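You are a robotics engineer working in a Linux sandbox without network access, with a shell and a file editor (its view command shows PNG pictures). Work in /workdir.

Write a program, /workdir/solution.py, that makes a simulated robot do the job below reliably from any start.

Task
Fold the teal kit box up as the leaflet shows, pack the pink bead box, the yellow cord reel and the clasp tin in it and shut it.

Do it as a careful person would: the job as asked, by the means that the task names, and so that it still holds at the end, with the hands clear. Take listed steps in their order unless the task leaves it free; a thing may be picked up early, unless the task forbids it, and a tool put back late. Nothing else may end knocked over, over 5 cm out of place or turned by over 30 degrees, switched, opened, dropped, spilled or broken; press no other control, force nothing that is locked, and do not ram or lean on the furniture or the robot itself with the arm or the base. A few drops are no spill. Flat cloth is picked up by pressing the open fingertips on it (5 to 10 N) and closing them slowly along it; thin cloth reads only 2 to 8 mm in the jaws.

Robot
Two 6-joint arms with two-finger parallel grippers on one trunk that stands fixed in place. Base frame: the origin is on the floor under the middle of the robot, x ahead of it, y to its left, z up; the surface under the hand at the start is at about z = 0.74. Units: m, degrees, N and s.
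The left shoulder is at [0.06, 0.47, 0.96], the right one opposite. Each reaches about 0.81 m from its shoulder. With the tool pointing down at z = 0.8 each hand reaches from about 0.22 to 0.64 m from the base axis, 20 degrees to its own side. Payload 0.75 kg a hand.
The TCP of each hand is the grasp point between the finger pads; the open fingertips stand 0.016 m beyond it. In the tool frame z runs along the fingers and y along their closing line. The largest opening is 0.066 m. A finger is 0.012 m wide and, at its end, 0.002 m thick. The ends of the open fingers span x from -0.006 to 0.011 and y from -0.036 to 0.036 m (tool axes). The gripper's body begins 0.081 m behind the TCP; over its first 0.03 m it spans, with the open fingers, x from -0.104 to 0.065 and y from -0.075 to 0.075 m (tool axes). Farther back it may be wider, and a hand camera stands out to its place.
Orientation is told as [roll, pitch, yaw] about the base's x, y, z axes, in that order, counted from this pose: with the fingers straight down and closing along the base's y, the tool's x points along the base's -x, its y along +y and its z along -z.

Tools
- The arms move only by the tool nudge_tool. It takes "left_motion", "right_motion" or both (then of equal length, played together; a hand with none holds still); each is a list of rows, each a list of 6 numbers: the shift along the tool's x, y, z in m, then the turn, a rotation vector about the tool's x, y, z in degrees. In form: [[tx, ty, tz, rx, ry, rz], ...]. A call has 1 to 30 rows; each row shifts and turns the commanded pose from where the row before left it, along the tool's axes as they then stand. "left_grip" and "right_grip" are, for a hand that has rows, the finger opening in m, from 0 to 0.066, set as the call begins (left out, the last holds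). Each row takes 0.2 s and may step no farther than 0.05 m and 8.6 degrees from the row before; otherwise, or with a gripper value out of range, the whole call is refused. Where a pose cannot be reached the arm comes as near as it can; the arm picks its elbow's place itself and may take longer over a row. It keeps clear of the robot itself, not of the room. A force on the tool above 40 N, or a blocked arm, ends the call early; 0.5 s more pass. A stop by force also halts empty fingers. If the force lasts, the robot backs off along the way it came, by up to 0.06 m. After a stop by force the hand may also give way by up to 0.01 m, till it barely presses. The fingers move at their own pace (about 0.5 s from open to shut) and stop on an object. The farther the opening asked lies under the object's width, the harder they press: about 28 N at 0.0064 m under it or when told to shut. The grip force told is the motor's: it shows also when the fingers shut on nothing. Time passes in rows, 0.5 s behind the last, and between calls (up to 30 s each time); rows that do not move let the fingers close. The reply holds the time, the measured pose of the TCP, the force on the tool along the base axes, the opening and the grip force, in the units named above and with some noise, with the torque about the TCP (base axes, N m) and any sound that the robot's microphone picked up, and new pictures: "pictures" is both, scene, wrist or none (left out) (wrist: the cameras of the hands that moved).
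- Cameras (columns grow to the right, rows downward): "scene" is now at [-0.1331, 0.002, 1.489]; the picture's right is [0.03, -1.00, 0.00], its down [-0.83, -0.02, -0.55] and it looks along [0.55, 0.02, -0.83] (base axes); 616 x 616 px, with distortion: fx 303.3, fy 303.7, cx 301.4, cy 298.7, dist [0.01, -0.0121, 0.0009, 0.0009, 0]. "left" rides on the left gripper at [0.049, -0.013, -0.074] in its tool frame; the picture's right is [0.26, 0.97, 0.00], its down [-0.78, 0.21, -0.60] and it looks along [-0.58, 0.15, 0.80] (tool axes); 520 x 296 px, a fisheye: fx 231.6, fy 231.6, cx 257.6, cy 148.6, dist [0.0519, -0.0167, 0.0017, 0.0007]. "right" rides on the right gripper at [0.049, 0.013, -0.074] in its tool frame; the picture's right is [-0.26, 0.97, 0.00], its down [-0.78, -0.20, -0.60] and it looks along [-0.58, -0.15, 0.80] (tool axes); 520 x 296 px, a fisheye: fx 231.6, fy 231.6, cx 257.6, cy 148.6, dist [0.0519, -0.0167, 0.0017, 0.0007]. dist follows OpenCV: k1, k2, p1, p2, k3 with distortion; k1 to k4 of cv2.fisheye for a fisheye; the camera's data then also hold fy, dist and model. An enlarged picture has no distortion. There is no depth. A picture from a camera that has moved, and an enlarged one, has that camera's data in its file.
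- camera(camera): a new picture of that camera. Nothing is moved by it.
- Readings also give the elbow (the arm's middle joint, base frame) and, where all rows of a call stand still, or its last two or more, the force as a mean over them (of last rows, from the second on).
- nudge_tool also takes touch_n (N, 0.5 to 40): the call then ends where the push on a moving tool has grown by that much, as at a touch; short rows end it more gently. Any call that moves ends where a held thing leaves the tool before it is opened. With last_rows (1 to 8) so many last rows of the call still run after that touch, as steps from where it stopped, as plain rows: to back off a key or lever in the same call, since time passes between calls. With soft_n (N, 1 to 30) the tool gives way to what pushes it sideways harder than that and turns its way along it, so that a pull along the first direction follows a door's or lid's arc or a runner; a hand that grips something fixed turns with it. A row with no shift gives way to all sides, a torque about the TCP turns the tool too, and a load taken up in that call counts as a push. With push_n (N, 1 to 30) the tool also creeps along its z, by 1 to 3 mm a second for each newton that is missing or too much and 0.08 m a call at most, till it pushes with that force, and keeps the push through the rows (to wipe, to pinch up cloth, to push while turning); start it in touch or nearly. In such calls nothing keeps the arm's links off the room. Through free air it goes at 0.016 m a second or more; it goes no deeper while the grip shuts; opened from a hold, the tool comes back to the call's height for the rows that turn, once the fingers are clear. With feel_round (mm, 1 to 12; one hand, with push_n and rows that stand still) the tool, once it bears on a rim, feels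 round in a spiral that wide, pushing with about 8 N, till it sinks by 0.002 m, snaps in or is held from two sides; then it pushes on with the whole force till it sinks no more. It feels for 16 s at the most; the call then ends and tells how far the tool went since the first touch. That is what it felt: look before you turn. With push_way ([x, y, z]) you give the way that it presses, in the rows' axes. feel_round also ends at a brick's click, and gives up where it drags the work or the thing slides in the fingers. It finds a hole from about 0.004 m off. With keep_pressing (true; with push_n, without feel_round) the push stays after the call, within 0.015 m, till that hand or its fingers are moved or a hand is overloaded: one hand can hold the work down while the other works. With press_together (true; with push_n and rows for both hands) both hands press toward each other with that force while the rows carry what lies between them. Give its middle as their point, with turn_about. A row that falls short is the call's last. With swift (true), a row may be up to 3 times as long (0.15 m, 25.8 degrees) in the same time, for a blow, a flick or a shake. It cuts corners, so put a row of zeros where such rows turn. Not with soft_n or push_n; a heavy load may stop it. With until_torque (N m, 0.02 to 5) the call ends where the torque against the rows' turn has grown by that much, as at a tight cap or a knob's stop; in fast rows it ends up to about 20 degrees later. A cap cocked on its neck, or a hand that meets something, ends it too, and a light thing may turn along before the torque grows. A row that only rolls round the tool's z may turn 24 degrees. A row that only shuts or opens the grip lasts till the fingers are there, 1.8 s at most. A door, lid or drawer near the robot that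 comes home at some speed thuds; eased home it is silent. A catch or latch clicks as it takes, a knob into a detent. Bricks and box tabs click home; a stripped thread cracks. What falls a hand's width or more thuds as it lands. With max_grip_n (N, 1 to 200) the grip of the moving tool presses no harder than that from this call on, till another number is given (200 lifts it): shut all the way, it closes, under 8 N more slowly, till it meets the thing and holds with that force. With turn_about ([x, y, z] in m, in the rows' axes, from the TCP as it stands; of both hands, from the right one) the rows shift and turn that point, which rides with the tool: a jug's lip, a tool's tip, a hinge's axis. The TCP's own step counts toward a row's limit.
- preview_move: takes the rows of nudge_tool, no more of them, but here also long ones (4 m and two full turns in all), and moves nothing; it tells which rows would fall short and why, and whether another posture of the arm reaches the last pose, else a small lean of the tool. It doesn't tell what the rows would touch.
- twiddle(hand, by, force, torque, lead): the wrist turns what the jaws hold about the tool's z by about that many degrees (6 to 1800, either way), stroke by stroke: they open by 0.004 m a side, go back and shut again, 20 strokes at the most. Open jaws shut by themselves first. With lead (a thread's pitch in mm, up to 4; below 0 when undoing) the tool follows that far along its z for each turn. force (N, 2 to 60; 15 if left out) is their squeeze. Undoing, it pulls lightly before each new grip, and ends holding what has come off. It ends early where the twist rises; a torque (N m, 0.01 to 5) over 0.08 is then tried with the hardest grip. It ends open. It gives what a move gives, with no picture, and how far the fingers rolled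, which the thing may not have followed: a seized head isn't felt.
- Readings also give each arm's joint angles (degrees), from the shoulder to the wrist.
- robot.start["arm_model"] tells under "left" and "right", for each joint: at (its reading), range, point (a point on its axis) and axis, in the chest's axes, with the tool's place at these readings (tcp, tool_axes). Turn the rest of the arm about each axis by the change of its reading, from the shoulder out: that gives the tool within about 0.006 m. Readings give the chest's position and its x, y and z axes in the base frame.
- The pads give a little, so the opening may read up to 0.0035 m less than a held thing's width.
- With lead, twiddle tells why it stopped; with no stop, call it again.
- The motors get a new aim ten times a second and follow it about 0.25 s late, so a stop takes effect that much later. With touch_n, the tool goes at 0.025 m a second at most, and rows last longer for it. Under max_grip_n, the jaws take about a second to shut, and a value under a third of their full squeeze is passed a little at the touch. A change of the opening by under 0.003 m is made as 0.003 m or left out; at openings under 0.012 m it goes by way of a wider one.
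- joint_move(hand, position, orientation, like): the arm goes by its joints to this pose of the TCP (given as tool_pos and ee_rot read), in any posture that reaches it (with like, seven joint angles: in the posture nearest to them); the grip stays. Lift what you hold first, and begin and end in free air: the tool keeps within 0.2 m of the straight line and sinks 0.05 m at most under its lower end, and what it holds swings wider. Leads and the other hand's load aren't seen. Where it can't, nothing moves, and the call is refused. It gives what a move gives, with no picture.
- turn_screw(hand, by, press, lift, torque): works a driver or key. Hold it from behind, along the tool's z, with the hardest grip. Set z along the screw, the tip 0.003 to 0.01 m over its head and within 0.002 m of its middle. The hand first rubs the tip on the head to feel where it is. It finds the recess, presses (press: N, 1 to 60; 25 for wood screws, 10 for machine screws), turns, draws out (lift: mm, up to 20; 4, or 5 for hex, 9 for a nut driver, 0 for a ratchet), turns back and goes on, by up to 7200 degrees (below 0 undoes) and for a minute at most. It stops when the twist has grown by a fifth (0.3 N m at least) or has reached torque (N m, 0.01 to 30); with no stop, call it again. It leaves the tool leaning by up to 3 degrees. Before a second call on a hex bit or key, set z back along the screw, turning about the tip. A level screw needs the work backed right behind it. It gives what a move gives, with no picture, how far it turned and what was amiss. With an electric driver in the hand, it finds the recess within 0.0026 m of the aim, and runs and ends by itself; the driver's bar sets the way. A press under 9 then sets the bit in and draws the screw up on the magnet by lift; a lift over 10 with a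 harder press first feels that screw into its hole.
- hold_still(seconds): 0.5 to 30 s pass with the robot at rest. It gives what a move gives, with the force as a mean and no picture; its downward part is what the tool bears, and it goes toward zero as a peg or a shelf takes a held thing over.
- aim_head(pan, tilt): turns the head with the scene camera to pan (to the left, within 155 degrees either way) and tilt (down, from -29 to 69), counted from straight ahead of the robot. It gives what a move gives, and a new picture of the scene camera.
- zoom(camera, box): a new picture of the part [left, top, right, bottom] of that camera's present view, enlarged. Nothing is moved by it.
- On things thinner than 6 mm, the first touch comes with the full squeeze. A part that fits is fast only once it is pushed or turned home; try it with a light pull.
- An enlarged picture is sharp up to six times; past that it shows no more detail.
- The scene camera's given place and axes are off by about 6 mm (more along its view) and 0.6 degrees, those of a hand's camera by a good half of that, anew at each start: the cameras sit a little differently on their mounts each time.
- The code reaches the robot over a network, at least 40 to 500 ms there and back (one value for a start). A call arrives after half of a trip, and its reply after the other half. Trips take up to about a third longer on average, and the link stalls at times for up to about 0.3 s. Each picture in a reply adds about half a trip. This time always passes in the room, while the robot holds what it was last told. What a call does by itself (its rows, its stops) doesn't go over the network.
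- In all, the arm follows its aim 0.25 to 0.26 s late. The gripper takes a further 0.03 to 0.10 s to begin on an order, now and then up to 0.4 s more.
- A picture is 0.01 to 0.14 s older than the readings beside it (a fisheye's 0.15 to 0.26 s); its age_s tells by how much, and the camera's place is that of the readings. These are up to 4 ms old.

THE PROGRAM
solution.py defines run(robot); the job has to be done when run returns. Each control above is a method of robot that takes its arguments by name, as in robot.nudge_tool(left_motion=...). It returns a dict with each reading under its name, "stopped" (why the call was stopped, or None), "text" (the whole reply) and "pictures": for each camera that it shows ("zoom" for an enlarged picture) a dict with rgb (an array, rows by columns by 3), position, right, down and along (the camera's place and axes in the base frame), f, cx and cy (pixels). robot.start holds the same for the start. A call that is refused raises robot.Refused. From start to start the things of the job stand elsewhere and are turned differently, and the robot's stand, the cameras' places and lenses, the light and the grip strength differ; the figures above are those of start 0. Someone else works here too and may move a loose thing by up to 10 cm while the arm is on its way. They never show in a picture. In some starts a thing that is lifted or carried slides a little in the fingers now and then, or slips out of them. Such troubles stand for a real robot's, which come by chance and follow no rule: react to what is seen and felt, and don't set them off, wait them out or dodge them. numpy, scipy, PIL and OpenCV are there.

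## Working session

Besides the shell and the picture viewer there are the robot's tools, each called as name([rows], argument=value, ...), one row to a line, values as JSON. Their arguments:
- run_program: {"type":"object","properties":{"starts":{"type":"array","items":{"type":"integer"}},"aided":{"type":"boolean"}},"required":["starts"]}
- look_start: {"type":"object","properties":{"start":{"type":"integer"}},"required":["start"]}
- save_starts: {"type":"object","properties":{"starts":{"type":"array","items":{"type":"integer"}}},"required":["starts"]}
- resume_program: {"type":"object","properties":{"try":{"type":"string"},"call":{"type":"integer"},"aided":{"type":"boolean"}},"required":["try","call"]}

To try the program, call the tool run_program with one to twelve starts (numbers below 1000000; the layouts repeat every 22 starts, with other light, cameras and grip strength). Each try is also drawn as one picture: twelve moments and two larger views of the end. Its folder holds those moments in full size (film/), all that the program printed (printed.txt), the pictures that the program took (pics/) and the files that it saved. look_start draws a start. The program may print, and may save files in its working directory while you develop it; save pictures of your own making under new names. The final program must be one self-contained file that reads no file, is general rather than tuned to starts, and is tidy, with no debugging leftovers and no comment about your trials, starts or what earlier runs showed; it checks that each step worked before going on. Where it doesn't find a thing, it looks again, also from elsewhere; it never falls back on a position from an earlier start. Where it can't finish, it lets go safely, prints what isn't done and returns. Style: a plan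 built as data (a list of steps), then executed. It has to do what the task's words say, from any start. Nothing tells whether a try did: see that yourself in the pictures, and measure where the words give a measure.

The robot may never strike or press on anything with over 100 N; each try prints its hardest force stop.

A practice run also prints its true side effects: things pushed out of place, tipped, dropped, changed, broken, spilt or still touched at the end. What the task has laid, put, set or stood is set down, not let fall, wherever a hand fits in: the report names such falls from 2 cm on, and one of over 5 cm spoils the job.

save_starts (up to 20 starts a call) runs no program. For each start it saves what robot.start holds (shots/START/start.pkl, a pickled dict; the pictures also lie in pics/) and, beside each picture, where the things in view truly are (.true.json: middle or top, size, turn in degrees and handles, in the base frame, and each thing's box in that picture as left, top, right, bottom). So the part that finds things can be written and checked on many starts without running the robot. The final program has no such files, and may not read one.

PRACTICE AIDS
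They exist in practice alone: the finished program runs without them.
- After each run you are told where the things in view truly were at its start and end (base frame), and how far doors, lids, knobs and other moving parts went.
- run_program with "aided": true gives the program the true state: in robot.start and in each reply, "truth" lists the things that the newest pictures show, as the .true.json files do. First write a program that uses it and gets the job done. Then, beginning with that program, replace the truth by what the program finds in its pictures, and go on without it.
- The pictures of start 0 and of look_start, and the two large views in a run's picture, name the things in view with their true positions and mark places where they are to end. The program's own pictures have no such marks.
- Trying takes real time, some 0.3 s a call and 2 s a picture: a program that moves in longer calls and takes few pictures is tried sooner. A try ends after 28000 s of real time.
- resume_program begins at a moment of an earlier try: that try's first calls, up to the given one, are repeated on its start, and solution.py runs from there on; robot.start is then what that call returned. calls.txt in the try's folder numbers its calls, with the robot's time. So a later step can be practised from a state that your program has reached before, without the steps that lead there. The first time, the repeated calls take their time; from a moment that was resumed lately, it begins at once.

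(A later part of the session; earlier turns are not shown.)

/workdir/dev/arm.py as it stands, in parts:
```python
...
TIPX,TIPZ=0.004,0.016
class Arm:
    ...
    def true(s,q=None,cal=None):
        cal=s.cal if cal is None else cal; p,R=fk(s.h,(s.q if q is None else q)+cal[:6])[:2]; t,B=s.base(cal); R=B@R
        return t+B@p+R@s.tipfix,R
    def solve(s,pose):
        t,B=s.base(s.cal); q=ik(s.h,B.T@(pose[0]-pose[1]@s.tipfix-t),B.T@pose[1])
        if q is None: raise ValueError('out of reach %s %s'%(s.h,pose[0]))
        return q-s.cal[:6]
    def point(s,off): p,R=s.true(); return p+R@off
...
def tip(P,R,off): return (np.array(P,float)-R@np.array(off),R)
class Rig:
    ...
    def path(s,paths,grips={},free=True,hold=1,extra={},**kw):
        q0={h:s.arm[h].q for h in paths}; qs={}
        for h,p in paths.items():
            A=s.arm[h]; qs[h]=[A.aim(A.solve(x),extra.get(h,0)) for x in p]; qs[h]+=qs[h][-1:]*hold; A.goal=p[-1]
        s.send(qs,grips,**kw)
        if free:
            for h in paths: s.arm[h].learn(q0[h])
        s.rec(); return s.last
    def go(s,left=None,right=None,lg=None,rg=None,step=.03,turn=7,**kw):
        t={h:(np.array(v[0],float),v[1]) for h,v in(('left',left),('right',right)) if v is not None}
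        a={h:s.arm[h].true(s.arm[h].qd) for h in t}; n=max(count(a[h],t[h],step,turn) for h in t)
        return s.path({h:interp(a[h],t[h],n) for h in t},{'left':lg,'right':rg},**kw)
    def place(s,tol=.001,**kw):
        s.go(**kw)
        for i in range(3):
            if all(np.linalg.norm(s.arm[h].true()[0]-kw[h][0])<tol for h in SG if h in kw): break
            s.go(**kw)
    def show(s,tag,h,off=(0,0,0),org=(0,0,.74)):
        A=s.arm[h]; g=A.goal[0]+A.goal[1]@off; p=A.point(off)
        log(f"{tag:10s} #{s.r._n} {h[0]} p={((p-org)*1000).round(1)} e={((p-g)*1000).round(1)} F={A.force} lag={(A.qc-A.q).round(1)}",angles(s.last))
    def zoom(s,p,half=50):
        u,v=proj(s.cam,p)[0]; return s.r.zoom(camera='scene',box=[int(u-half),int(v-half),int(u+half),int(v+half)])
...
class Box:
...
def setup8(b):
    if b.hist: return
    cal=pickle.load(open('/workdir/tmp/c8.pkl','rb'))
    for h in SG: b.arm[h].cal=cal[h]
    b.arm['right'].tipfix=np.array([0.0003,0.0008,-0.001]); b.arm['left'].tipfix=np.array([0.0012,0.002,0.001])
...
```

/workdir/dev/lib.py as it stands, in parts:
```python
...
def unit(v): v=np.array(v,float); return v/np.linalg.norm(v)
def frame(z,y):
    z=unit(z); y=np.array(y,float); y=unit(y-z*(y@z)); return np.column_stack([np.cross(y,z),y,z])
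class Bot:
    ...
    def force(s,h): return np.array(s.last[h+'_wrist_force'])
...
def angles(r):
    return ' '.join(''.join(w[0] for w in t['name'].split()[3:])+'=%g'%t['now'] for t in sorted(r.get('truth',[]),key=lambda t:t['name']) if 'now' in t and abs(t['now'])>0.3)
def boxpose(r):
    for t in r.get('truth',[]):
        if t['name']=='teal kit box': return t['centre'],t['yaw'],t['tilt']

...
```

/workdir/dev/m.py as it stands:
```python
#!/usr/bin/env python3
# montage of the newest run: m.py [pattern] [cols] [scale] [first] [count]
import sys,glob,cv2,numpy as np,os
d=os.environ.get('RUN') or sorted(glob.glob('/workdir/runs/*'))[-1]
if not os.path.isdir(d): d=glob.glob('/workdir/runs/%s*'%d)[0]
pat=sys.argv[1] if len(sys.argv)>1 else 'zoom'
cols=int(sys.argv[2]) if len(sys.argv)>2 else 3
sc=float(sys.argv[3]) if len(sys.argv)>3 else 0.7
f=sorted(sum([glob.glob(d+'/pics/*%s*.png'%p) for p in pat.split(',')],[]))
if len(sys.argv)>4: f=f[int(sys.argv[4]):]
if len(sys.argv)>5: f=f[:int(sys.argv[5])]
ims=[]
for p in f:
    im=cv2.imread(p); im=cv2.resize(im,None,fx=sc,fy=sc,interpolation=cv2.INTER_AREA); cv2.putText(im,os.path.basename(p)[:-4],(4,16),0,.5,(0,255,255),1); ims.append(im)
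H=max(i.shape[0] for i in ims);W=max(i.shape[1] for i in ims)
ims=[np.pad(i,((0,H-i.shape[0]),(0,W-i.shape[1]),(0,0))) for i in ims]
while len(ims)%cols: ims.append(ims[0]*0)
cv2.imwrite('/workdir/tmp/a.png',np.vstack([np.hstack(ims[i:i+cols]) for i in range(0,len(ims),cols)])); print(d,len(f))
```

View /workdir/start0/pics/000_scene.png

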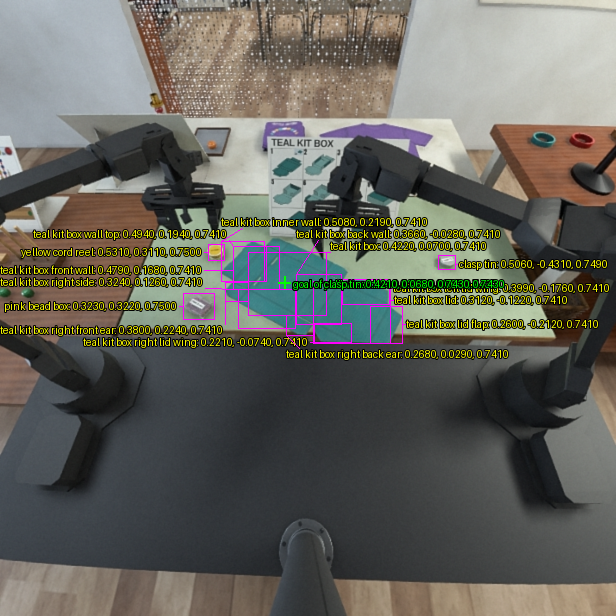

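```bash
cd /workdir; dev/l 013; ls runs/013_start8 runs/013_start8/pics | head -40; cat shots/8/pics/*scene.true.json | head -150
```

```text
resumed from /workdir/runs/012_start8/rig.pkl
pre        #4 r p=[-124.1  -52.7    1.7] e=[ 14.7 -10.1   0.7] F=[-11.   -9.1   1.8] lag=[-1.6  0.3 -0.6 -1.5 -0.7  0.5] 
5          #5 r p=[-103.6  -61.7    5.1] e=[20.3 -9.  -1.2] F=[-6.6  0.6 -3.2] lag=[-1.3 -2.8  0.3 -1.  -0.3  0.6] rs=4.1
11         #6 r p=[-100.9  -63.1   10.3] e=[ 22.2 -10.4  -1.5] F=[-5.6  0.3 -3.4] lag=[-1.1 -2.7 -0.1 -0.7 -0.1  0.5] rs=9.3
20         #7 r p=[-89.2 -67.2  23.7] e=[ 31.7 -14.6   3.9] F=[-0.3 -0.8 -1.9] lag=[-0.2 -1.8 -0.2  0.4  0.1 -0.3] 
30         #8 r p=[-88.5 -68.8  27.3] e=[ 28.5 -16.1  -0.9] F=[-0.4 -0.9 -2.3] lag=[-0.2 -2.  -0.2  0.2 -0.  -0.3] 
20         #9 r p=[-84.3 -63.1  28.1] e=[ 36.6 -10.5   8.3] F=[0.6 1.5 1.5] lag=[ 0.2  0.5  0.6 -0.2 -0.2 -0. ] 
10         #10 r p=[-84.6 -62.   22.8] e=[38.7 -9.4 11.9] F=[0.1 0.2 0.7] lag=[ 0.2  0.4  0.8 -0.1 -0.6  0.3] 
off        #11 r p=[-157.6  -42.4    5.1] e=[ 3.2 -0.2  0.1] F=[ 1.5  5.3 -2. ] lag=[ 0.2 -1.9  0.4  0.3  0.3  0.2] 
([0.489, 0.073, 0.741], -167.0, 0)
runs/013_start8:
calls.txt
film
film.png
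log.txt
pics
printed.txt
rig.pkl
solution.py

runs/013_start8/pics:
025_scene.json
025_scene.png
026_zoom.json
026_zoom.png
028_right.json
028_right.png
029_right.json
029_right.png
031_right.json
031_right.png
032_right.json
032_right.png
033_right.json
033_right.png
034_right.json
034_right.png
036_right.json
036_right.png
{"time_s": 0.0, "things": [{"name": "teal kit box", "centre": [0.446, 0.062, 0.741], "size": [0.173, 0.173, 0.003], "yaw": 180.0, "tilt": 0, "foot_top_z": [0.74, 0.743], "box": [281, 299, 342, 350]}, {"name": "pink bead box", "centre": [0.488, 0.357, 0.75], "size": [0.07, 0.048, 0.02], "yaw": -105.0, "tilt": 0, "foot_top_z": [0.74, 0.76], "box": [212, 292, 239, 312]}, {"name": "teal kit box inside", "top": [0.446, 0.06, 0.743], "size": [0.146, 0.136], "yaw": 180.0}, {"name": "yellow cord reel", "centre": [0.666, 0.228, 0.75], "size": [0.05, 0.05, 0.019], "yaw": 134.0, "tilt": 0, "foot_top_z": [0.74, 0.759], "box": [267, 262, 281, 275]}, {"name": "clasp tin", "centre": [0.611, -0.292, 0.749], "size": [0.046, 0.046, 0.018], "yaw": 34.0, "tilt": 0, "foot_top_z": [0.74, 0.758]}, {"name": "teal kit box right lid wing", "centre": [0.344, -0.163, 0.741], "handles": [[0.327, -0.175, 0.741]], "moves": "turns", "axis": [0.0, 1.0, 0.0], "pivot": [0.364, -0.16, 0.741], "now": 0.0, "shut_open": [90.0, 0.0], "box": [361, 350, 414, 370]}, {"name": "teal kit box right back ear", "centre": [0.333, -0.051, 0.741], "handles": [[0.338, -0.073, 0.741]], "moves": "turns", "axis": [-1.0, 0.0, 0.0], "pivot": [0.333, -0.021, 0.741], "now": 0.0, "shut_open": [90.0, 0.0], "box": [338, 350, 360, 367]}, {"name": "teal kit box lid", "centre": [0.446, -0.16, 0.741], "moves": "turns", "axis": [-1.0, 0.0, 0.0], "pivot": [0.446, -0.078, 0.741], "now": 0.0, "shut_open": [90.0, 0.0], "box":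 [358, 307, 417, 357]}, {"name": "teal kit box back wall", "centre": [0.446, -0.052, 0.741], "moves": "turns", "axis": [-1.0, 0.0, 0.0], "pivot": [0.446, -0.025, 0.741], "now": -0.0, "shut_open": [90.0, 0.0], "box": [340, 304, 359, 352]}, {"name": "teal kit box right front ear", "centre": [0.333, 0.174, 0.741], "handles": [[0.338, 0.197, 0.741]], "moves": "turns", "axis": [1.0, 0.0, 0.0], "pivot": [0.333, 0.145, 0.741], "now": -0.0, "shut_open": [90.0, 0.0], "box": [260, 341, 282, 358]}, {"name": "teal kit box wall top", "centre": [0.446, 0.205, 0.741], "moves": "turns", "axis": [1.0, 0.0, 0.0], "pivot": [0.446, 0.201, 0.741], "now": -0.0, "shut_open": [90.0, 0.0], "box": [261, 298, 274, 341]}, {"name": "teal kit box inner wall", "centre": [0.446, 0.234, 0.741], "handles": [[0.446, 0.252, 0.741]], "moves": "turns", "axis": [1.0, 0.0, 0.0], "pivot": [0.446, 0.208, 0.741], "now": -0.0, "shut_open": [90.0, 0.0], "box": [245, 297, 273, 341]}, {"name": "teal kit box front wall", "centre": [0.446, 0.175, 0.741], "moves": "turns", "axis": [1.0, 0.0, 0.0], "pivot": [0.446, 0.148, 0.741], "now": -0.0, "shut_open": [90.0, 0.0], "box": [263, 297, 290, 343]}, {"name": "teal kit box lid flap", "centre": [0.446, -0.263, 0.741], "handles": [[0.446, -0.278, 0.741]], "moves": "turns", "axis": [-1.0, 0.0, 0.0], "pivot": [0.446, -0.241, 0.741], "now": 0.0, "shut_open": [90.0, 0.0], "box": [410, 313, 431, 356]}, {"name": "teal kit box right side", "centre": [0.333, 0.062, 0.741], "moves": "turns", "axis": [0.0, 1.0, 0.0], "pivot": [0.36, 0.062, 0.741], "now": -0.0, "shut_open": [90.0, 0.0], "box": [279, 343, 339, 366]}, {"name": "teal kit box left lid wing", "centre": [0.549, -0.163, 0.741], "handles": [[0.565, -0.175, 0.741]], "moves": "turns", "axis": [0.0, -1.0, 0.0], "pivot": [0.528, -0.16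, 0.741], "now": 0.0, "shut_open": [90.0, 0.0], "box": [361, 299, 408, 311]}]}
```

```bash
cd /workdir; cat > solution.py <<'E'
import sys; sys.path.insert(0,'/workdir/dev')
from arm import *
def run(robot):
    b=Rig(robot); setup8(b); B=Box(b.zoom([.45,0,.74])); A=b.arm['right']
    def R(a): a=np.radians(a); return frame([0,-np.sin(a),-np.cos(a)],[0,1,0])
    w=.060; T1=lambda w: np.array([TIPX,w/2,TIPZ])
    Y=-348-3+60
    b.go(right=tip(B(0,Y,60),R(-2),T1(w)),rg=w)
    b.place(right=tip(B(0,Y,12),R(-2),T1(w)),pictures='wrist'); b.show('above','right',T1(w),B.c)
    b.go(right=tip(B(0,Y,2),R(-2),T1(w)),step=.003,free=False); b.show('down','right',T1(w),B.c)
    b.go(right=tip(B(0,Y,-6),R(-2),T1(w)),step=.003,free=False,pictures='wrist'); b.show('press','right',T1(w),B.c)
    r=b.go(right=A.goal,rg=0,max_grip_n=8,free=False,hold=6,pictures='wrist'); b.show('squeeze','right',T1(A.opening),B.c); log(A.opening,r['right_finger_force'])
    w=A.opening
    for a in (5,12,20,30,40):
        r=b.go(right=tip(B(0,Y-2,-6),R(a),T1(w)),turn=3,free=False,pictures='wrist'); b.show('a%d'%a,'right',T1(A.opening),B.c); log(A.opening,r['right_finger_force'])
    r=b.go(right=A.goal,rg=.066,free=False,hold=3,pictures='wrist'); b.show('open','right',T1(A.opening),B.c)
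    r=b.go(right=tip(B(0,Y+20,40),R(40),T1(w)),pictures='both'); b.show('up','right',T1(A.opening),B.c)
    r=b.go(right=tip(B(0,Y+20,80),R(0),T1(w)),hold=10,pictures='both'); b.show('up','right',T1(A.opening),B.c); log(boxpose(r))
E
```

```text
(no output)
```

run_program(starts=[8], aided=true)

```text
start 8: the program ran to its end; ended at 41 s after 17 calls; force stops 0; side effects: none; picture: runs/014_start8/film.png
truly, at the start (base frame, m): teal kit box middle [0.446, 0.062, 0.741], turned 180.0 degrees; pink bead box middle [0.488, 0.357, 0.75], turned -105.0 degrees; teal kit box inside top [0.446, 0.06, 0.743], turned 180.0 degrees; yellow cord reel middle [0.666, 0.228, 0.75], turned 134.0 degrees; clasp tin middle [0.611, -0.292, 0.749], turned 34.0 degrees; teal kit box right lid wing middle [0.344, -0.163, 0.741], turned to 0.0 degrees (shut 90.0, open 0.0); teal kit box right back ear middle [0.333, -0.051, 0.741], turned to 0.0 degrees (shut 90.0, open 0.0); teal kit box lid middle [0.446, -0.16, 0.741], turned to 0.0 degrees (shut 90.0, open 0.0); teal kit box back wall middle [0.446, -0.052, 0.741], turned to -0.0 degrees (shut 90.0, open 0.0); teal kit box right front ear middle [0.333, 0.174, 0.741], turned to -0.0 degrees (shut 90.0, open 0.0); teal kit box wall top middle [0.446, 0.205, 0.741], turned to -0.0 degrees (shut 90.0, open 0.0); teal kit box inner wall middle [0.446, 0.234, 0.741], turned to -0.0 degrees (shut 90.0, open 0.0); teal kit box front wall middle [0.446, 0.175, 0.741], turned to -0.0 degrees (shut 90.0, open 0.0); teal kit box lid flap middle [0.446, -0.263, 0.741], turned to 0.0 degrees (shut 90.0, open 0.0); teal kit box right side middle [0.333, 0.062, 0.741], turned to -0.0 degrees (shut 90.0,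 open 0.0); teal kit box left lid wing middle [0.549, -0.163, 0.741], turned to 0.0 degrees (shut 90.0, open 0.0)
truly, at the end (base frame, m): teal kit box middle [0.453, 0.094, 0.742], turned 179.0 degrees; pink bead box middle [0.488, 0.357, 0.75], turned -105.0 degrees; teal kit box inside top [0.453, 0.092, 0.743], turned 179.0 degrees; yellow cord reel middle [0.666, 0.228, 0.75], turned 134.0 degrees; clasp tin middle [0.611, -0.292, 0.749], turned 34.0 degrees; teal kit box lid flap middle [0.447, -0.231, 0.746], turned to 12.4 degrees (shut 90.0, open 0.0); teal kit box lid middle [0.449, -0.128, 0.742], turned to 0.1 degrees (shut 90.0, open 0.0); teal kit box left lid wing middle [0.552, -0.133, 0.742], turned to 0.2 degrees (shut 90.0, open 0.0); teal kit box right lid wing middle [0.346, -0.129, 0.742], turned to 0.4 degrees (shut 90.0, open 0.0); teal kit box back wall middle [0.451, -0.02, 0.742], turned to -0.2 degrees (shut 90.0, open 0.0); teal kit box left back ear middle [0.564, -0.021, 0.742], turned to 0.0 degrees (shut 90.0, open 0.0); teal kit box right back ear middle [0.338, -0.017, 0.742], turned to 0.1 degrees (shut 90.0, open 0.0); teal kit box right front ear middle [0.342, 0.208, 0.742], turned to 0.6 degrees (shut 90.0, open 0.0); teal kit box front wall middle [0.455, 0.207, 0.742], turned to 0.6 degrees (shut 90.0, open 0.0); teal kit box wall top middle [0.456, 0.237, 0.742], turned to 0.2 degrees (shut 90.0, open 0.0); teal kit box inner wall middle [0.457, 0.266, 0.743], turned to 0.1 degrees (shut 90.0, open 0.0)
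truly, parts that move: teal kit box right lid wing turns from 90 (shut) to 0 (open) degrees: 0 at the start, 0 to 0.4 on the way, 0.4 at the end; teal kit box right back ear turns from 90 (shut) to 0 (open) degrees: 0 at the start, 0 to 0.1 on the way, 0.1 at the end; teal kit box lid turns from 90 (shut) to 0 (open) degrees: 0 at the start, 0 to 0.1 on the way, 0.1 at the end; teal kit box back wall turns from 90 (shut) to 0 (open) degrees: -0 at the start, -0.2 to -0 on the way, -0.2 at the end; teal kit box right front ear turns from 90 (shut) to 0 (open) degrees: -0 at the start, -0 to 0.6 on the way, 0.6 at the end; teal kit box wall top turns from 90 (shut) to 0 (open) degrees: -0 at the start, -0 to 0.2 on the way, 0.2 at the end; teal kit box inner wall turns from 90 (shut) to 0 (open) degrees: -0 at the start, -0 to 0.1 on the way, 0.1 at the end; teal kit box front wall turns from 90 (shut) to 0 (open) degrees: -0 at the start, -0 to 0.6 on the way, 0.6 at the end
```

```bash
cd /workdir; dev/l; dev/m.py right 3 0.8
```

```text
above      #7 r p=[   0.4 -289.6   12.5] e=[0.4 1.4 0.5] F=[-2.9 -0.4  0.8] lag=[-0.3  0.8 -0.5 -0.6 -0.   0.3] 
down       #8 r p=[  -0.5 -289.9    2.9] e=[-0.5  1.1  0.9] F=[-3.4 -0.6  3.7] lag=[-0.3  0.9 -0.4 -0.8 -0.2  0.2] 
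press      #9 r p=[   1.6 -289.1    2.5] e=[1.6 1.9 8.5] F=[-8.  -3.8 17. ] lag=[-0.3  1.9 -0.3 -0.8 -0.6  0.5] 
squeeze    #10 r p=[   3.  -289.1    2.6] e=[3.  4.2 8.7] F=[-8.  -3.4 15.2] lag=[-0.3  1.6  0.2 -1.2 -0.8  0.8] 
0.0554 6.7
a5         #11 r p=[   3.1 -288.8    2.5] e=[3.1 4.3 8.5] F=[-5.9 -3.  13.8] lag=[-0.1  1.7  0.  -0.7 -0.3  0.6] lf=9.1
0.0552 6.3
a12        #12 r p=[   3.3 -288.9    2.8] e=[3.3 4.5 8.7] F=[-5.3 -2.4 12.8] lag=[-0.1  1.7 -0.  -0.7 -0.1  0.7] lf=17.7
0.0546 7.5
a20        #13 r p=[   3.8 -289.2    2.8] e=[3.8 4.8 8.4] F=[-6.  -2.7 13.4] lag=[-0.2  1.5  0.3 -0.5 -0.3  0.6] lf=27.8
0.0533 6.6
a30        #14 r p=[   3.9 -297.     3.4] e=[3.9 0.8 6.6] F=[-2.9 -1.4  6.7] lag=[ 0.1  1.6 -0.4 -0.1  0.1  0.4] lf=26.3
0.0442 0.1
a40        #15 r p=[   0.7 -311.     8. ] e=[ 0.7 -0.1 -0.9] F=[-3.1 -3.3  1.1] lag=[ 0.1  0.6 -0.3 -0.4  0.1  0.2] lf=12.8
0.0088 0.0
open       #16 r p=[   5.8 -295.4    2.5] e=[ 5.8 -5.3 10.9] F=[-4.6 -9.2 15.7] lag=[ 0.4  1.5  0.1  0.8 -1.4  1.2] lf=12.7 rlw=0.4
up         #17 r p=[  -0.1 -268.4   33.2] e=[-0.1 -1.4 -3.5] F=[-1.  -1.3 -2.2] lag=[ 0.1 -1.8 -0.4 -0.2  0.2  0.2] fw=0.6 lf=12.4 rfe=0.6 rlw=0.4
up         #18 r p=[   2.  -263.6   84.7] e=[2.  2.2 4.7] F=[ 3.4  2.7 -0.5] lag=[-0.2 -1.5  0.6 -0.3 -0.4 -0.3] fw=0.6 lf=12.4 rfe=0.6 rlw=0.4
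([0.453, 0.094, 0.742], 179.0, 0)
/workdir/runs/014_start8 15
```

View /workdir/tmp/a.png

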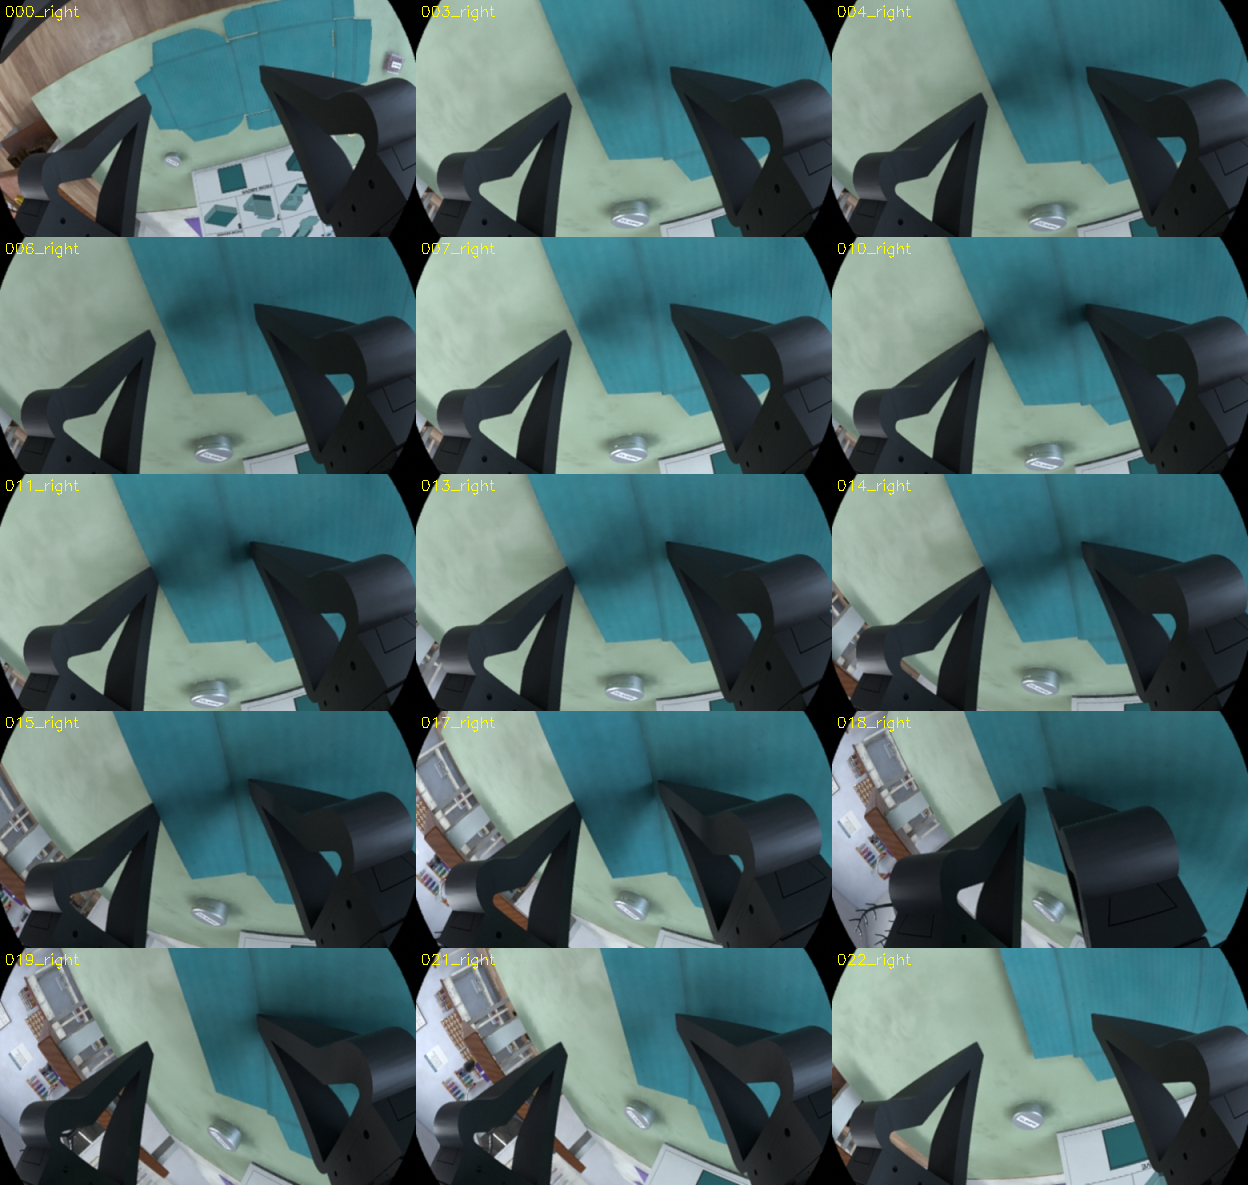

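```bash
cd /workdir
cat > tmp/kp.py <<'E'
import sys; sys.path.insert(0,'/workdir/dev')
from arm import *
D={h:[] for h in SG}
for f in sorted(glob.glob('/workdir/runs/*/rig.pkl')):
    for e in pickle.load(open(f,'rb')):
        arms,_=pickle.loads(e['arm']); r=e['r']
        for h,A in arms.items():
            if not hasattr(A,'goal'): continue
            w=-np.r_[r[h+'_wrist_force'],r[h+'_ft_torque']]; D[h].append(np.r_[A.qc-A.q,jac(h,A.q).T@w])
for h in SG:
    X=np.unique(np.array(D[h]).round(3),axis=0); print(h,len(X))
    for j in range(6):
        k=np.polyfit(X[:,j],X[:,6+j],1); k2=np.polyfit(X[:,6+j],X[:,j],1); print(j,k.round(2),round(1/k2[0],2),np.std(X[:,6+j]-np.polyval(k,X[:,j])).round(3),X[:,j].min(),X[:,j].max())
E
python3 tmp/kp.py
```

```text
left 118
0 [2.87 0.11] 3.37 0.352 -0.803 0.988
1 [4.   1.26] 4.31 1.41 -2.232 2.569
2 [4.67 0.68] 4.96 0.812 -0.466 1.725
3 [ 0.97 -0.2 ] 1.06 0.199 -1.964 0.893
4 [1.97 0.56] 3.72 0.437 -0.665 0.493
5 [ 0.08 -0.04] 0.75 0.058 -0.949 0.187
right 134
0 [1.95 0.01] 2.9 0.562 -1.628 0.434
1 [0.72 0.33] 2.19 1.424 -2.919 2.029
2 [ 2.06 -0.46] 3.09 0.77 -0.909 1.06
3 [ 0.47 -0.1 ] 2.23 0.374 -1.541 0.829
4 [-0.01 -0.31] -690.41 0.954 -1.401 0.605
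5 [0.11 0.01] 0.37 0.055 -0.656 1.234
```

```bash
cd /workdir; cat > dev/fold.py <<'E'
from arm import *
PIV={'':(0,0),' right side':(-86.6,0),' left side':(86.6,0),' front wall':(0,86.6),' back wall':(0,-86.6)}
class Box:
    def __init__(s,b):
        s.b=b; s.a=None; s.update()
    def update(s):
        r=s.b.r.camera(camera='scene'); s.r=r; T={t['name'][12:]:t for t in r['truth'] if t['name'].startswith('teal kit box')}; s.T=T
        P=dict(PIV)
        if abs(T.get(' back wall',{}).get('now',0))<3:
            P[' lid']=(0,-139.8)
            if abs(T.get(' lid',{}).get('now',0))<3: P[' lid flap']=(0,-303)
        k=[n for n in P if n in T]; X=np.array([P[n] for n in k])/1000; Y=np.array([T[n].get('pivot',T[n]['centre'])[:2] for n in k])
        if len(k)<2: log('no truth'); return
        x=X-X.mean(0); y=Y-Y.mean(0); s.a=np.degrees(np.arctan2((x[:,0]*y[:,1]-x[:,1]*y[:,0]).sum(),(x*y).sum())); s.R=rot([0,0,1],s.a); s.c=np.r_[Y.mean(0)-s.R[:2,:2]@X.mean(0),.74]
        log('box',(s.c[:2]*1000).round(1),round(s.a,1),len(k),angles(r))
    def __call__(s,X,Y,Z): return s.c+s.R@np.array([X,Y,Z])/1000
    def d(s,X,Y,Z=0): return s.R@unit([X,Y,Z])
def best_roll(A,poses_for):
    out=[]
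    for sg in(1,-1):
        try: Q=np.array([A.solve(p) for p in poses_for(sg)])
        except ValueError: continue
        out.append((abs(Q[:,5]).max()+5*max(0,20-Q[:,4].min()),sg))
    return min(out)[1]
class Hinge:
    """tool poses in the plane across a crease; s outward from the hinge, z up (mm); a = lean towards the parent"""
    def __init__(s,b,h,H,u,sg=None):
        s.b,s.h,s.A,s.H,s.u=b,h,b.arm[h],H,u
        if sg is None:
            def poses(sg): s.sg=sg; return [s.pose(0,0,a,60) for a in(0,20,45)]
            sg=best_roll(s.A,poses)
        s.sg=sg
    def R(s,a): a=np.radians(a); return frame(s.u*np.sin(a)-np.array([0,0,np.cos(a)]),-s.sg*s.u)
    def off(s,w): return np.array([TIPX,s.sg*w/2000,TIPZ])
    def pose(s,x,z,a,w): return tip(s.H+s.u*x/1000+[0,0,z/1000],s.R(a),s.off(w))
    def go(s,x,z,a,w,grip=None,**kw): return s.b.go(**{s.h:s.pose(x,z,a,w),s.h[0]+'g':None if grip is None else grip/1000},**kw)
    def place(s,x,z,a,w,**kw): return s.b.place(**{s.h:s.pose(x,z,a,w)},**kw)
    def show(s,tag):
        A=s.A; w=A.opening*1000; f=lambda p:np.array([(p-s.H)@s.u,p[2]-s.H[2]]).round(4)*1000; R=A.true()[1]; v=np.cross([0,0,1],s.u)
        log(f"{tag:9s} #{s.b.r._n} f1={f(A.point(s.off(w)))} f2={f(A.point(s.off(-w)))} v={(A.point(s.off(w))-s.H)@v*1000:.1f} a={np.degrees(np.arctan2(R[:,2]@s.u,-R[2,2])):.1f} w={w:.1f} S={s.b.last[s.h+'_finger_force']} F={np.array([A.force@s.u,A.force@v,A.force[2]]).round(1)}",angles(s.b.last))
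    @property
    def w(s): return s.A.opening*1000
E
cat > solution.py <<'E'
import sys; sys.path.insert(0,'/workdir/dev')
from fold import *
def lift(b,B,h,X,Y,u,L,d,S,depth,amax):
    G=Hinge(b,h,B(X,Y,0),B.d(*u)); w=L+d+4; log('--- lift',X,Y,G.sg)
    G.go(-d,70,-2,w,w); G.place(-d,12,-2,w); G.show('above')
    G.go(-d,2,-2,w,step=.003,free=False); G.go(-d,3-depth,-2,w,step=.003,free=False); G.show('press')
    G.go(-d,3-depth,-2,w,0,max_grip_n=S,free=False,hold=5,pictures='wrist'); G.show('squeeze')
    w2=G.w; x=-d+(w-w2)/2
    for a in amax: G.go(x,3-depth,a,w2,turn=5,free=False,pictures='wrist',hold=0); G.show('lean')
    G.go(x,12,a,w2,G.w+8,free=False,pictures='wrist',hold=2); G.show('open')
    G.go(x-10,90,0,w2); B.update()
def run(robot):
    b=Rig(robot); setup8(b); B=Box(b)
    lift(b,B,'right',0,-303,(0,-1),45,1,12,10,(25,50))
    lift(b,B,'right',-82,-236,(-1,0),44.4,3,12,10,(45,))
    lift(b,B,'left',-86.6,30,(-1,0),53.2,2,12,10,(35,))
E
```

```text
(no output)
```

run_program(starts=[8], aided=true)

```text
start 8: the program ran to its end; ended at 78 s after 32 calls; force stops 0; side effects: none; picture: runs/015_start8/film.png
truly, at the start (base frame, m): teal kit box middle [0.446, 0.062, 0.741], turned 180.0 degrees; pink bead box middle [0.488, 0.357, 0.75], turned -105.0 degrees; teal kit box inside top [0.446, 0.06, 0.743], turned 180.0 degrees; yellow cord reel middle [0.666, 0.228, 0.75], turned 134.0 degrees; clasp tin middle [0.611, -0.292, 0.749], turned 34.0 degrees; teal kit box right lid wing middle [0.344, -0.163, 0.741], turned to 0.0 degrees (shut 90.0, open 0.0); teal kit box right back ear middle [0.333, -0.051, 0.741], turned to 0.0 degrees (shut 90.0, open 0.0); teal kit box lid middle [0.446, -0.16, 0.741],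 turned to 0.0 degrees (shut 90.0, open 0.0); teal kit box back wall middle [0.446, -0.052, 0.741], turned to -0.0 degrees (shut 90.0, open 0.0); teal kit box right front ear middle [0.333, 0.174, 0.741], turned to -0.0 degrees (shut 90.0, open 0.0); teal kit box wall top middle [0.446, 0.205, 0.741], turned to -0.0 degrees (shut 90.0, open 0.0); teal kit box inner wall middle [0.446, 0.234, 0.741], turned to -0.0 degrees (shut 90.0, open 0.0); teal kit box front wall middle [0.446, 0.175, 0.741], turned to -0.0 degrees (shut 90.0, open 0.0); teal kit box lid flap middle [0.446, -0.263, 0.741], turned to 0.0 degrees (shut 90.0, open 0.0); teal kit box right side middle [0.333, 0.062, 0.741], turned to -0.0 degrees (shut 90.0, open 0.0); teal kit box left lid wing middle [0.549, -0.163, 0.741], turned to 0.0 degrees (shut 90.0, open 0.0)
truly, at the end (base frame, m): teal kit box middle [0.461, 0.06, 0.741], turned 180.0 degrees; pink bead box middle [0.488, 0.357, 0.75], turned -105.0 degrees; teal kit box inside top [0.461, 0.059, 0.743], turned 180.0 degrees; clasp tin middle [0.611, -0.292, 0.749], turned 34.0 degrees; teal kit box right lid wing middle [0.358, -0.164, 0.748], turned to 19.7 degrees (shut 90.0, open 0.0); teal kit box right side middle [0.348, 0.061, 0.747], turned to 12.9 degrees (shut 90.0, open 0.0); teal kit box right front ear middle [0.349, 0.174, 0.748], turned to 0.7 degrees (shut 90.0, open 0.0); teal kit box lid middle [0.459, -0.161, 0.742], turned to -0.0 degrees (shut 90.0, open 0.0); teal kit box right back ear middle [0.348, -0.051, 0.747], turned to 0.0 degrees (shut 90.0, open 0.0); teal kit box lid flap middle [0.458, -0.263, 0.75], turned to 22.3 degrees (shut 90.0, open 0.0); teal kit box front wall middle [0.462, 0.174, 0.742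], turned to 0.1 degrees (shut 90.0, open 0.0); teal kit box wall top middle [0.462, 0.203, 0.742], turned to 0.0 degrees (shut 90.0, open 0.0); teal kit box back wall middle [0.46, -0.053, 0.742], turned to 0.0 degrees (shut 90.0, open 0.0); teal kit box inner wall middle [0.462, 0.233, 0.742], turned to 0.0 degrees (shut 90.0, open 0.0); teal kit box left lid wing middle [0.562, -0.165, 0.742], turned to 0.1 degrees (shut 90.0, open 0.0); teal kit box left side middle [0.574, 0.059, 0.742], turned to 0.1 degrees (shut 90.0, open 0.0)
truly, parts that move: teal kit box right lid wing turns from 90 (shut) to 0 (open) degrees: 0 at the start, 0 to 47.3 on the way, 19.7 at the end; teal kit box right back ear turns from 90 (shut) to 0 (open) degrees: 0 at the start, 0 to 0 on the way, 0 at the end; teal kit box lid turns from 90 (shut) to 0 (open) degrees: 0 at the start, -0.3 to 0 on the way, -0 at the end; teal kit box back wall turns from 90 (shut) to 0 (open) degrees: -0 at the start, -0.1 to 0.1 on the way, 0 at the end; teal kit box right front ear turns from 90 (shut) to 0 (open) degrees: -0 at the start, -0 to 0.7 on the way, 0.7 at the end; teal kit box wall top turns from 90 (shut) to 0 (open) degrees: -0 at the start, -0 to -0 on the way, 0 at the end; teal kit box inner wall turns from 90 (shut) to 0 (open) degrees: -0 at the start, -0 to -0 on the way, 0 at the end; teal kit box front wall turns from 90 (shut) to 0 (open) degrees: -0 at the start, -0 to 0.2 on the way, 0.1 at the end
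```

```bash
cd /workdir; dev/l; dev/m.py right,left 4 0.6
```

```text
box [446.1  61.8] -0.0 6 
--- lift 0 -303 1
above     #4 f1=[-1.2 12.7] f2=[48.8 10.5] v=0.3 a=-2.5 w=50.0 S=0.1 F=[-0.9  1.8  1.3] 
press     #6 f1=[-1.9  2.4] f2=[47.1  0.6] v=1.0 a=-2.1 w=49.0 S=0.1 F=[ 6.3 -8.5 18.4] 
squeeze   #7 f1=[-2.2  2.5] f2=[39.3  0.7] v=1.6 a=-2.6 w=41.6 S=12.7 F=[ 4.  -8.  19.6] 
lean      #8 f1=[-2.7  3.5] f2=[34.6 20.5] v=2.3 a=24.5 w=41.0 S=10.6 F=[ 1.3 -7.5 15.1] lf=26.9
lean      #9 f1=[-4.2  4.2] f2=[22.3 35.5] v=2.5 a=49.7 w=41.0 S=10.5 F=[-1.3 -5.5 14. ] lf=52
open      #10 f1=[-1.4 11.5] f2=[29.9 49.3] v=2.7 a=50.4 w=49.0 S=0.3 F=[-4.2  4.5 -2.1] lf=22.4 rfe=0.7
box [453.9  61.8] -0.6 5 lf=22.4 rfe=0.7
--- lift -82 -236 -1
above     #14 f1=[-2.5 11.8] f2=[49.3 10.2] v=0.2 a=-1.8 w=51.8 S=0.0 F=[ 0.2 -0.1  0.4] lf=22.4 rfe=0.7
press     #16 f1=[-6.3  2.8] f2=[44.6  0.5] v=-2.8 a=-2.7 w=50.9 S=0.1 F=[ 7.9  7.  19.7] lf=22.4 rfe=0.7
squeeze   #17 f1=[-6.9  2.9] f2=[40.8  0.4] v=-3.7 a=-3.0 w=47.8 S=12.2 F=[ 5.7  5.1 17.6] lf=22.3 rfe=0.7
lean      #18 f1=[-3.6  5. ] f2=[26.3 33.9] v=-4.1 a=44.0 w=41.6 S=12.2 F=[ 0.3  0.5 10.8] lf=22.3 rfe=0.7 rlw=47.3
open      #19 f1=[-0.2  8. ] f2=[34.4 43.6] v=0.6 a=45.8 w=49.6 S=0.1 F=[-4.8 -3.1 -2.7] lf=22.3 rfe=0.7 rlw=19.7
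box [458.4  63.6] -1.0 5 lf=22.3 rfe=0.7 rlw=19.7
--- lift -86.6 30 1
above     #26 f1=[-3.8 13. ] f2=[55.2 10.7] v=-0.6 a=-2.2 w=59.0 S=0.1 F=[-2.5  2.6 -1.1] lf=22.3 rfe=0.7 rlw=19.7
press     #28 f1=[-3.5  1.1] f2=[55.1 -1.2] v=0.0 a=-2.3 w=58.6 S=0.1 F=[ 3.8 -3.3 14. ] lf=22.3 rfe=0.7 rlw=19.7
squeeze   #29 f1=[-2.5  0.9] f2=[50.3 -1.4] v=0.2 a=-2.6 w=52.9 S=12.0 F=[ 2.7 -3.5 15. ] lf=22.3 rfe=0.7 rlw=19.7
lean      #30 f1=[-1.2  1.4] f2=[40.1 29.1] v=2.8 a=33.8 w=49.7 S=10.2 F=[ 2.8 -3.9  9.3] lf=22.3 rfe=0.7 rlw=19.7 rs=36.1
open      #31 f1=[-0.5  8.6] f2=[46.7 41.8] v=0.9 a=35.1 w=57.7 S=0.1 F=[-5.2  3.6 -2.7] lf=22.3 rfe=0.7 rlw=19.7 rs=12.9
box [460.6  60.5] -0.4 7 lf=22.3 rfe=0.7 rlw=19.7 rs=12.9
/workdir/runs/015_start8 12
```

```bash
cd /workdir
cat > solution.py <<'E'
import sys; sys.path.insert(0,'/workdir/dev')
from fold import *
def over(b,B,h,X,Y,u,L,th,S,leans):
    G=Hinge(b,h,B(X,Y,0),B.d(*u)); c=L*np.cos(np.radians(th))+1.5*np.sin(np.radians(th)); hh=L*np.sin(np.radians(th)); w=c+8; log('--- over',X,Y,G.sg)
    G.go(-2,70,0,w,w); G.place(-2,12,0,w); G.show('above')
    G.go(-2,1,0,w,step=.003,free=False); G.show('down')
    G.go(-2,1,0,w,0,max_grip_n=S,free=False,hold=4,pictures='wrist'); G.show('squeeze')
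    top=L-hh-3
    for k in (.33,.66,1):
        G.go(c/2*(1-k),1+top*k,0,0,step=.003,free=False,pictures='wrist'); G.show('raise')
    for a in leans:
        G.go(-top*np.sin(np.radians(a)),1.5+top*np.cos(np.radians(a))-2,a,0,turn=5,free=False,pictures='wrist'); G.show('lean')
    G.go(0,top,0,0,50,free=False,pictures='wrist',hold=2); G.show('open')
    G.go(0,100,0,0); B.update()
def run(robot):
    b=Rig(robot); setup8(b); B=Box(b)
    b.go(left=(B(-50,200,150),b.arm['left'].true()[1]))
    over(b,B,'right',0,-303,(0,-1),45,22,15,(20,35,48,20,0))
    over(b,B,'right',-82,-236,(-1,0),44.4,20,25,(25,0))
    b.go(right=(B(-50,-300,150),b.arm['right'].true()[1]))
    over(b,B,'left',-86.6,30,(-1,0),53.2,13,25,(25,48,0))
E
```

```text
(no output)
```

resume_program(try="015_start8", call=32, aided=true)

```text
start 8: the program crashed; ended at 174 s after 46 calls; force stops 0; side effects: kb box right side is still touched; picture: runs/016_start8/film.png
truly, at the start (base frame, m): teal kit box middle [0.446, 0.062, 0.741], turned 180.0 degrees; pink bead box middle [0.488, 0.357, 0.75], turned -105.0 degrees; teal kit box inside top [0.446, 0.06, 0.743], turned 180.0 degrees; yellow cord reel middle [0.666, 0.228, 0.75], turned 134.0 degrees; clasp tin middle [0.611, -0.292, 0.749], turned 34.0 degrees; teal kit box right lid wing middle [0.344, -0.163, 0.741], turned to 0.0 degrees (shut 90.0, open 0.0); teal kit box right back ear middle [0.333, -0.051, 0.741], turned to 0.0 degrees (shut 90.0, open 0.0); teal kit box lid middle [0.446, -0.16, 0.741], turned to 0.0 degrees (shut 90.0, open 0.0); teal kit box back wall middle [0.446, -0.052, 0.741], turned to -0.0 degrees (shut 90.0, open 0.0); teal kit box right front ear middle [0.333, 0.174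, 0.741], turned to -0.0 degrees (shut 90.0, open 0.0); teal kit box wall top middle [0.446, 0.205, 0.741], turned to -0.0 degrees (shut 90.0, open 0.0); teal kit box inner wall middle [0.446, 0.234, 0.741], turned to -0.0 degrees (shut 90.0, open 0.0); teal kit box front wall middle [0.446, 0.175, 0.741], turned to -0.0 degrees (shut 90.0, open 0.0); teal kit box lid flap middle [0.446, -0.263, 0.741], turned to 0.0 degrees (shut 90.0, open 0.0); teal kit box right side middle [0.333, 0.062, 0.741], turned to -0.0 degrees (shut 90.0, open 0.0); teal kit box left lid wing middle [0.549, -0.163, 0.741], turned to 0.0 degrees (shut 90.0, open 0.0)
truly, at the end (base frame, m): teal kit box middle [0.482, 0.059, 0.741], turned 179.0 degrees; pink bead box middle [0.488, 0.357, 0.75], turned -105.0 degrees; teal kit box inside top [0.482, 0.057, 0.743], turned 179.0 degrees; yellow cord reel middle [0.666, 0.228, 0.75], turned 134.0 degrees; clasp tin middle [0.611, -0.292, 0.749], turned 34.0 degrees; teal kit box right side middle [0.4, 0.06, 0.768], turned to 98.9 degrees (shut 90.0, open 0.0); teal kit box right front ear middle [0.402, 0.172, 0.768], turned to 0.5 degrees (shut 90.0, open 0.0); teal kit box front wall middle [0.484, 0.172, 0.742], turned to 0.2 degrees (shut 90.0, open 0.0); teal kit box right back ear middle [0.399, -0.053, 0.768], turned to 0.0 degrees (shut 90.0, open 0.0); teal kit box lid flap middle [0.479, -0.25, 0.763], turned to 73.2 degrees (shut 90.0, open 0.0); teal kit box wall top middle [0.484, 0.202, 0.742], turned to -0.1 degrees (shut 90.0, open 0.0); teal kit box right lid wing middle [0.387, -0.165, 0.759], turned to 58.2 degrees (shut 90.0, open 0.0); teal kit box back wall middle [0.481, -0.054, 0.741], turned to 0.0 degrees (shut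 90.0, open 0.0); teal kit box inner wall middle [0.484, 0.231, 0.742], turned to -0.1 degrees (shut 90.0, open 0.0); teal kit box lid middle [0.48, -0.162, 0.742], turned to -0.0 degrees (shut 90.0, open 0.0); teal kit box left side middle [0.596, 0.058, 0.742], turned to 0.9 degrees (shut 90.0, open 0.0)
truly, parts that move: teal kit box right lid wing turns from 90 (shut) to 0 (open) degrees: 0 at the start, 0 to 112.8 on the way, 58.2 at the end; teal kit box right back ear turns from 90 (shut) to 0 (open) degrees: 0 at the start, 0 to 0 on the way, 0 at the end; teal kit box lid turns from 90 (shut) to 0 (open) degrees: 0 at the start, -0.3 to 0.3 on the way, -0 at the end; teal kit box back wall turns from 90 (shut) to 0 (open) degrees: -0 at the start, -0.1 to 0.2 on the way, 0 at the end; teal kit box right front ear turns from 90 (shut) to 0 (open) degrees: -0 at the start, -0 to 0.7 on the way, 0.5 at the end; teal kit box wall top turns from 90 (shut) to 0 (open) degrees: -0 at the start, -0.1 to -0 on the way, -0.1 at the end; teal kit box inner wall turns from 90 (shut) to 0 (open) degrees: -0 at the start, -0.1 to -0 on the way, -0.1 at the end; teal kit box front wall turns from 90 (shut) to 0 (open) degrees: -0 at the start, -0 to 1 on the way, 0.2 at the end
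Traceback (most recent call last):
  File "solution.py", line 21, in run
    over(b,B,'left',-86.6,30,(-1,0),53.2,13,25,(25,48,0))
    ~~~~^^^^^^^^^^^^^^^^^^^^^^^^^^^^^^^^^^^^^^^^^^^^^^^^^
  File "solution.py", line 12, in over
    G.go(-top*np.sin(np.radians(a)),1.5+top*np.cos(np.radians(a))-2,a,0,turn=5,free=False,pictures='wrist'); G.show('lean')
    ~~~~^^^^^^^^^^^^^^^^^^^^^^^^^^^^^^^^^^^^^^^^^^^^^^^^^^^^^^^^^^^^^^^^^^^^^^^^^^^^^^^^^^^^^^^^^^^^^^^^^^^
  File "/workdir/dev/fold.py", line 36, in go
    def go(s,x,z,a,w,grip=None,**kw): return s.b.go(**{s.h:s.pose(x,z,a,w),s.h[0]+'g':None if grip is None else grip/1000},**kw)
                                             ~~~~~~^^^^^^^^^^^^^^^^^^^^^^^^^^^^^^^^^^^^^^^^^^^^^^^^^^^^^^^^^^^^^^^^^^^^^^^^^^^^^
  File "/workdir/dev/arm.py", line 81, in go
    return s.path({h:interp(a[h],t[h],n) for h in t},{'left':lg,'right':rg},**kw)
           ~~~~~~^^^^^^^^^^^^^^^^^^^^^^^^^^^^^^^^^^^^^^^^^^^^^^^^^^^^^^^^^^^^^^^^
  File "/workdir/dev/arm.py", line 73, in path
    A=s.arm[h]; qs[h]=[A.aim(A.solve(x),extra.get(h,0)) for x in p]; qs[h]+=qs[h][-1:]*hold; A.goal=p[-1]
                             ~~~~~~~^^^
  File "/workdir/dev/arm.py", line 18, in solve
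    if q is None: raise ValueError('out of reach %s %s'%(s.h,pose[0]))
                  ^^^^^^^^^^^^^^^^^^^^^^^^^^^^^^^^^^^^^^^^^^^^^^^^^^^^
ValueError: out of reach left [0.4139 0.0858 0.7809]
```

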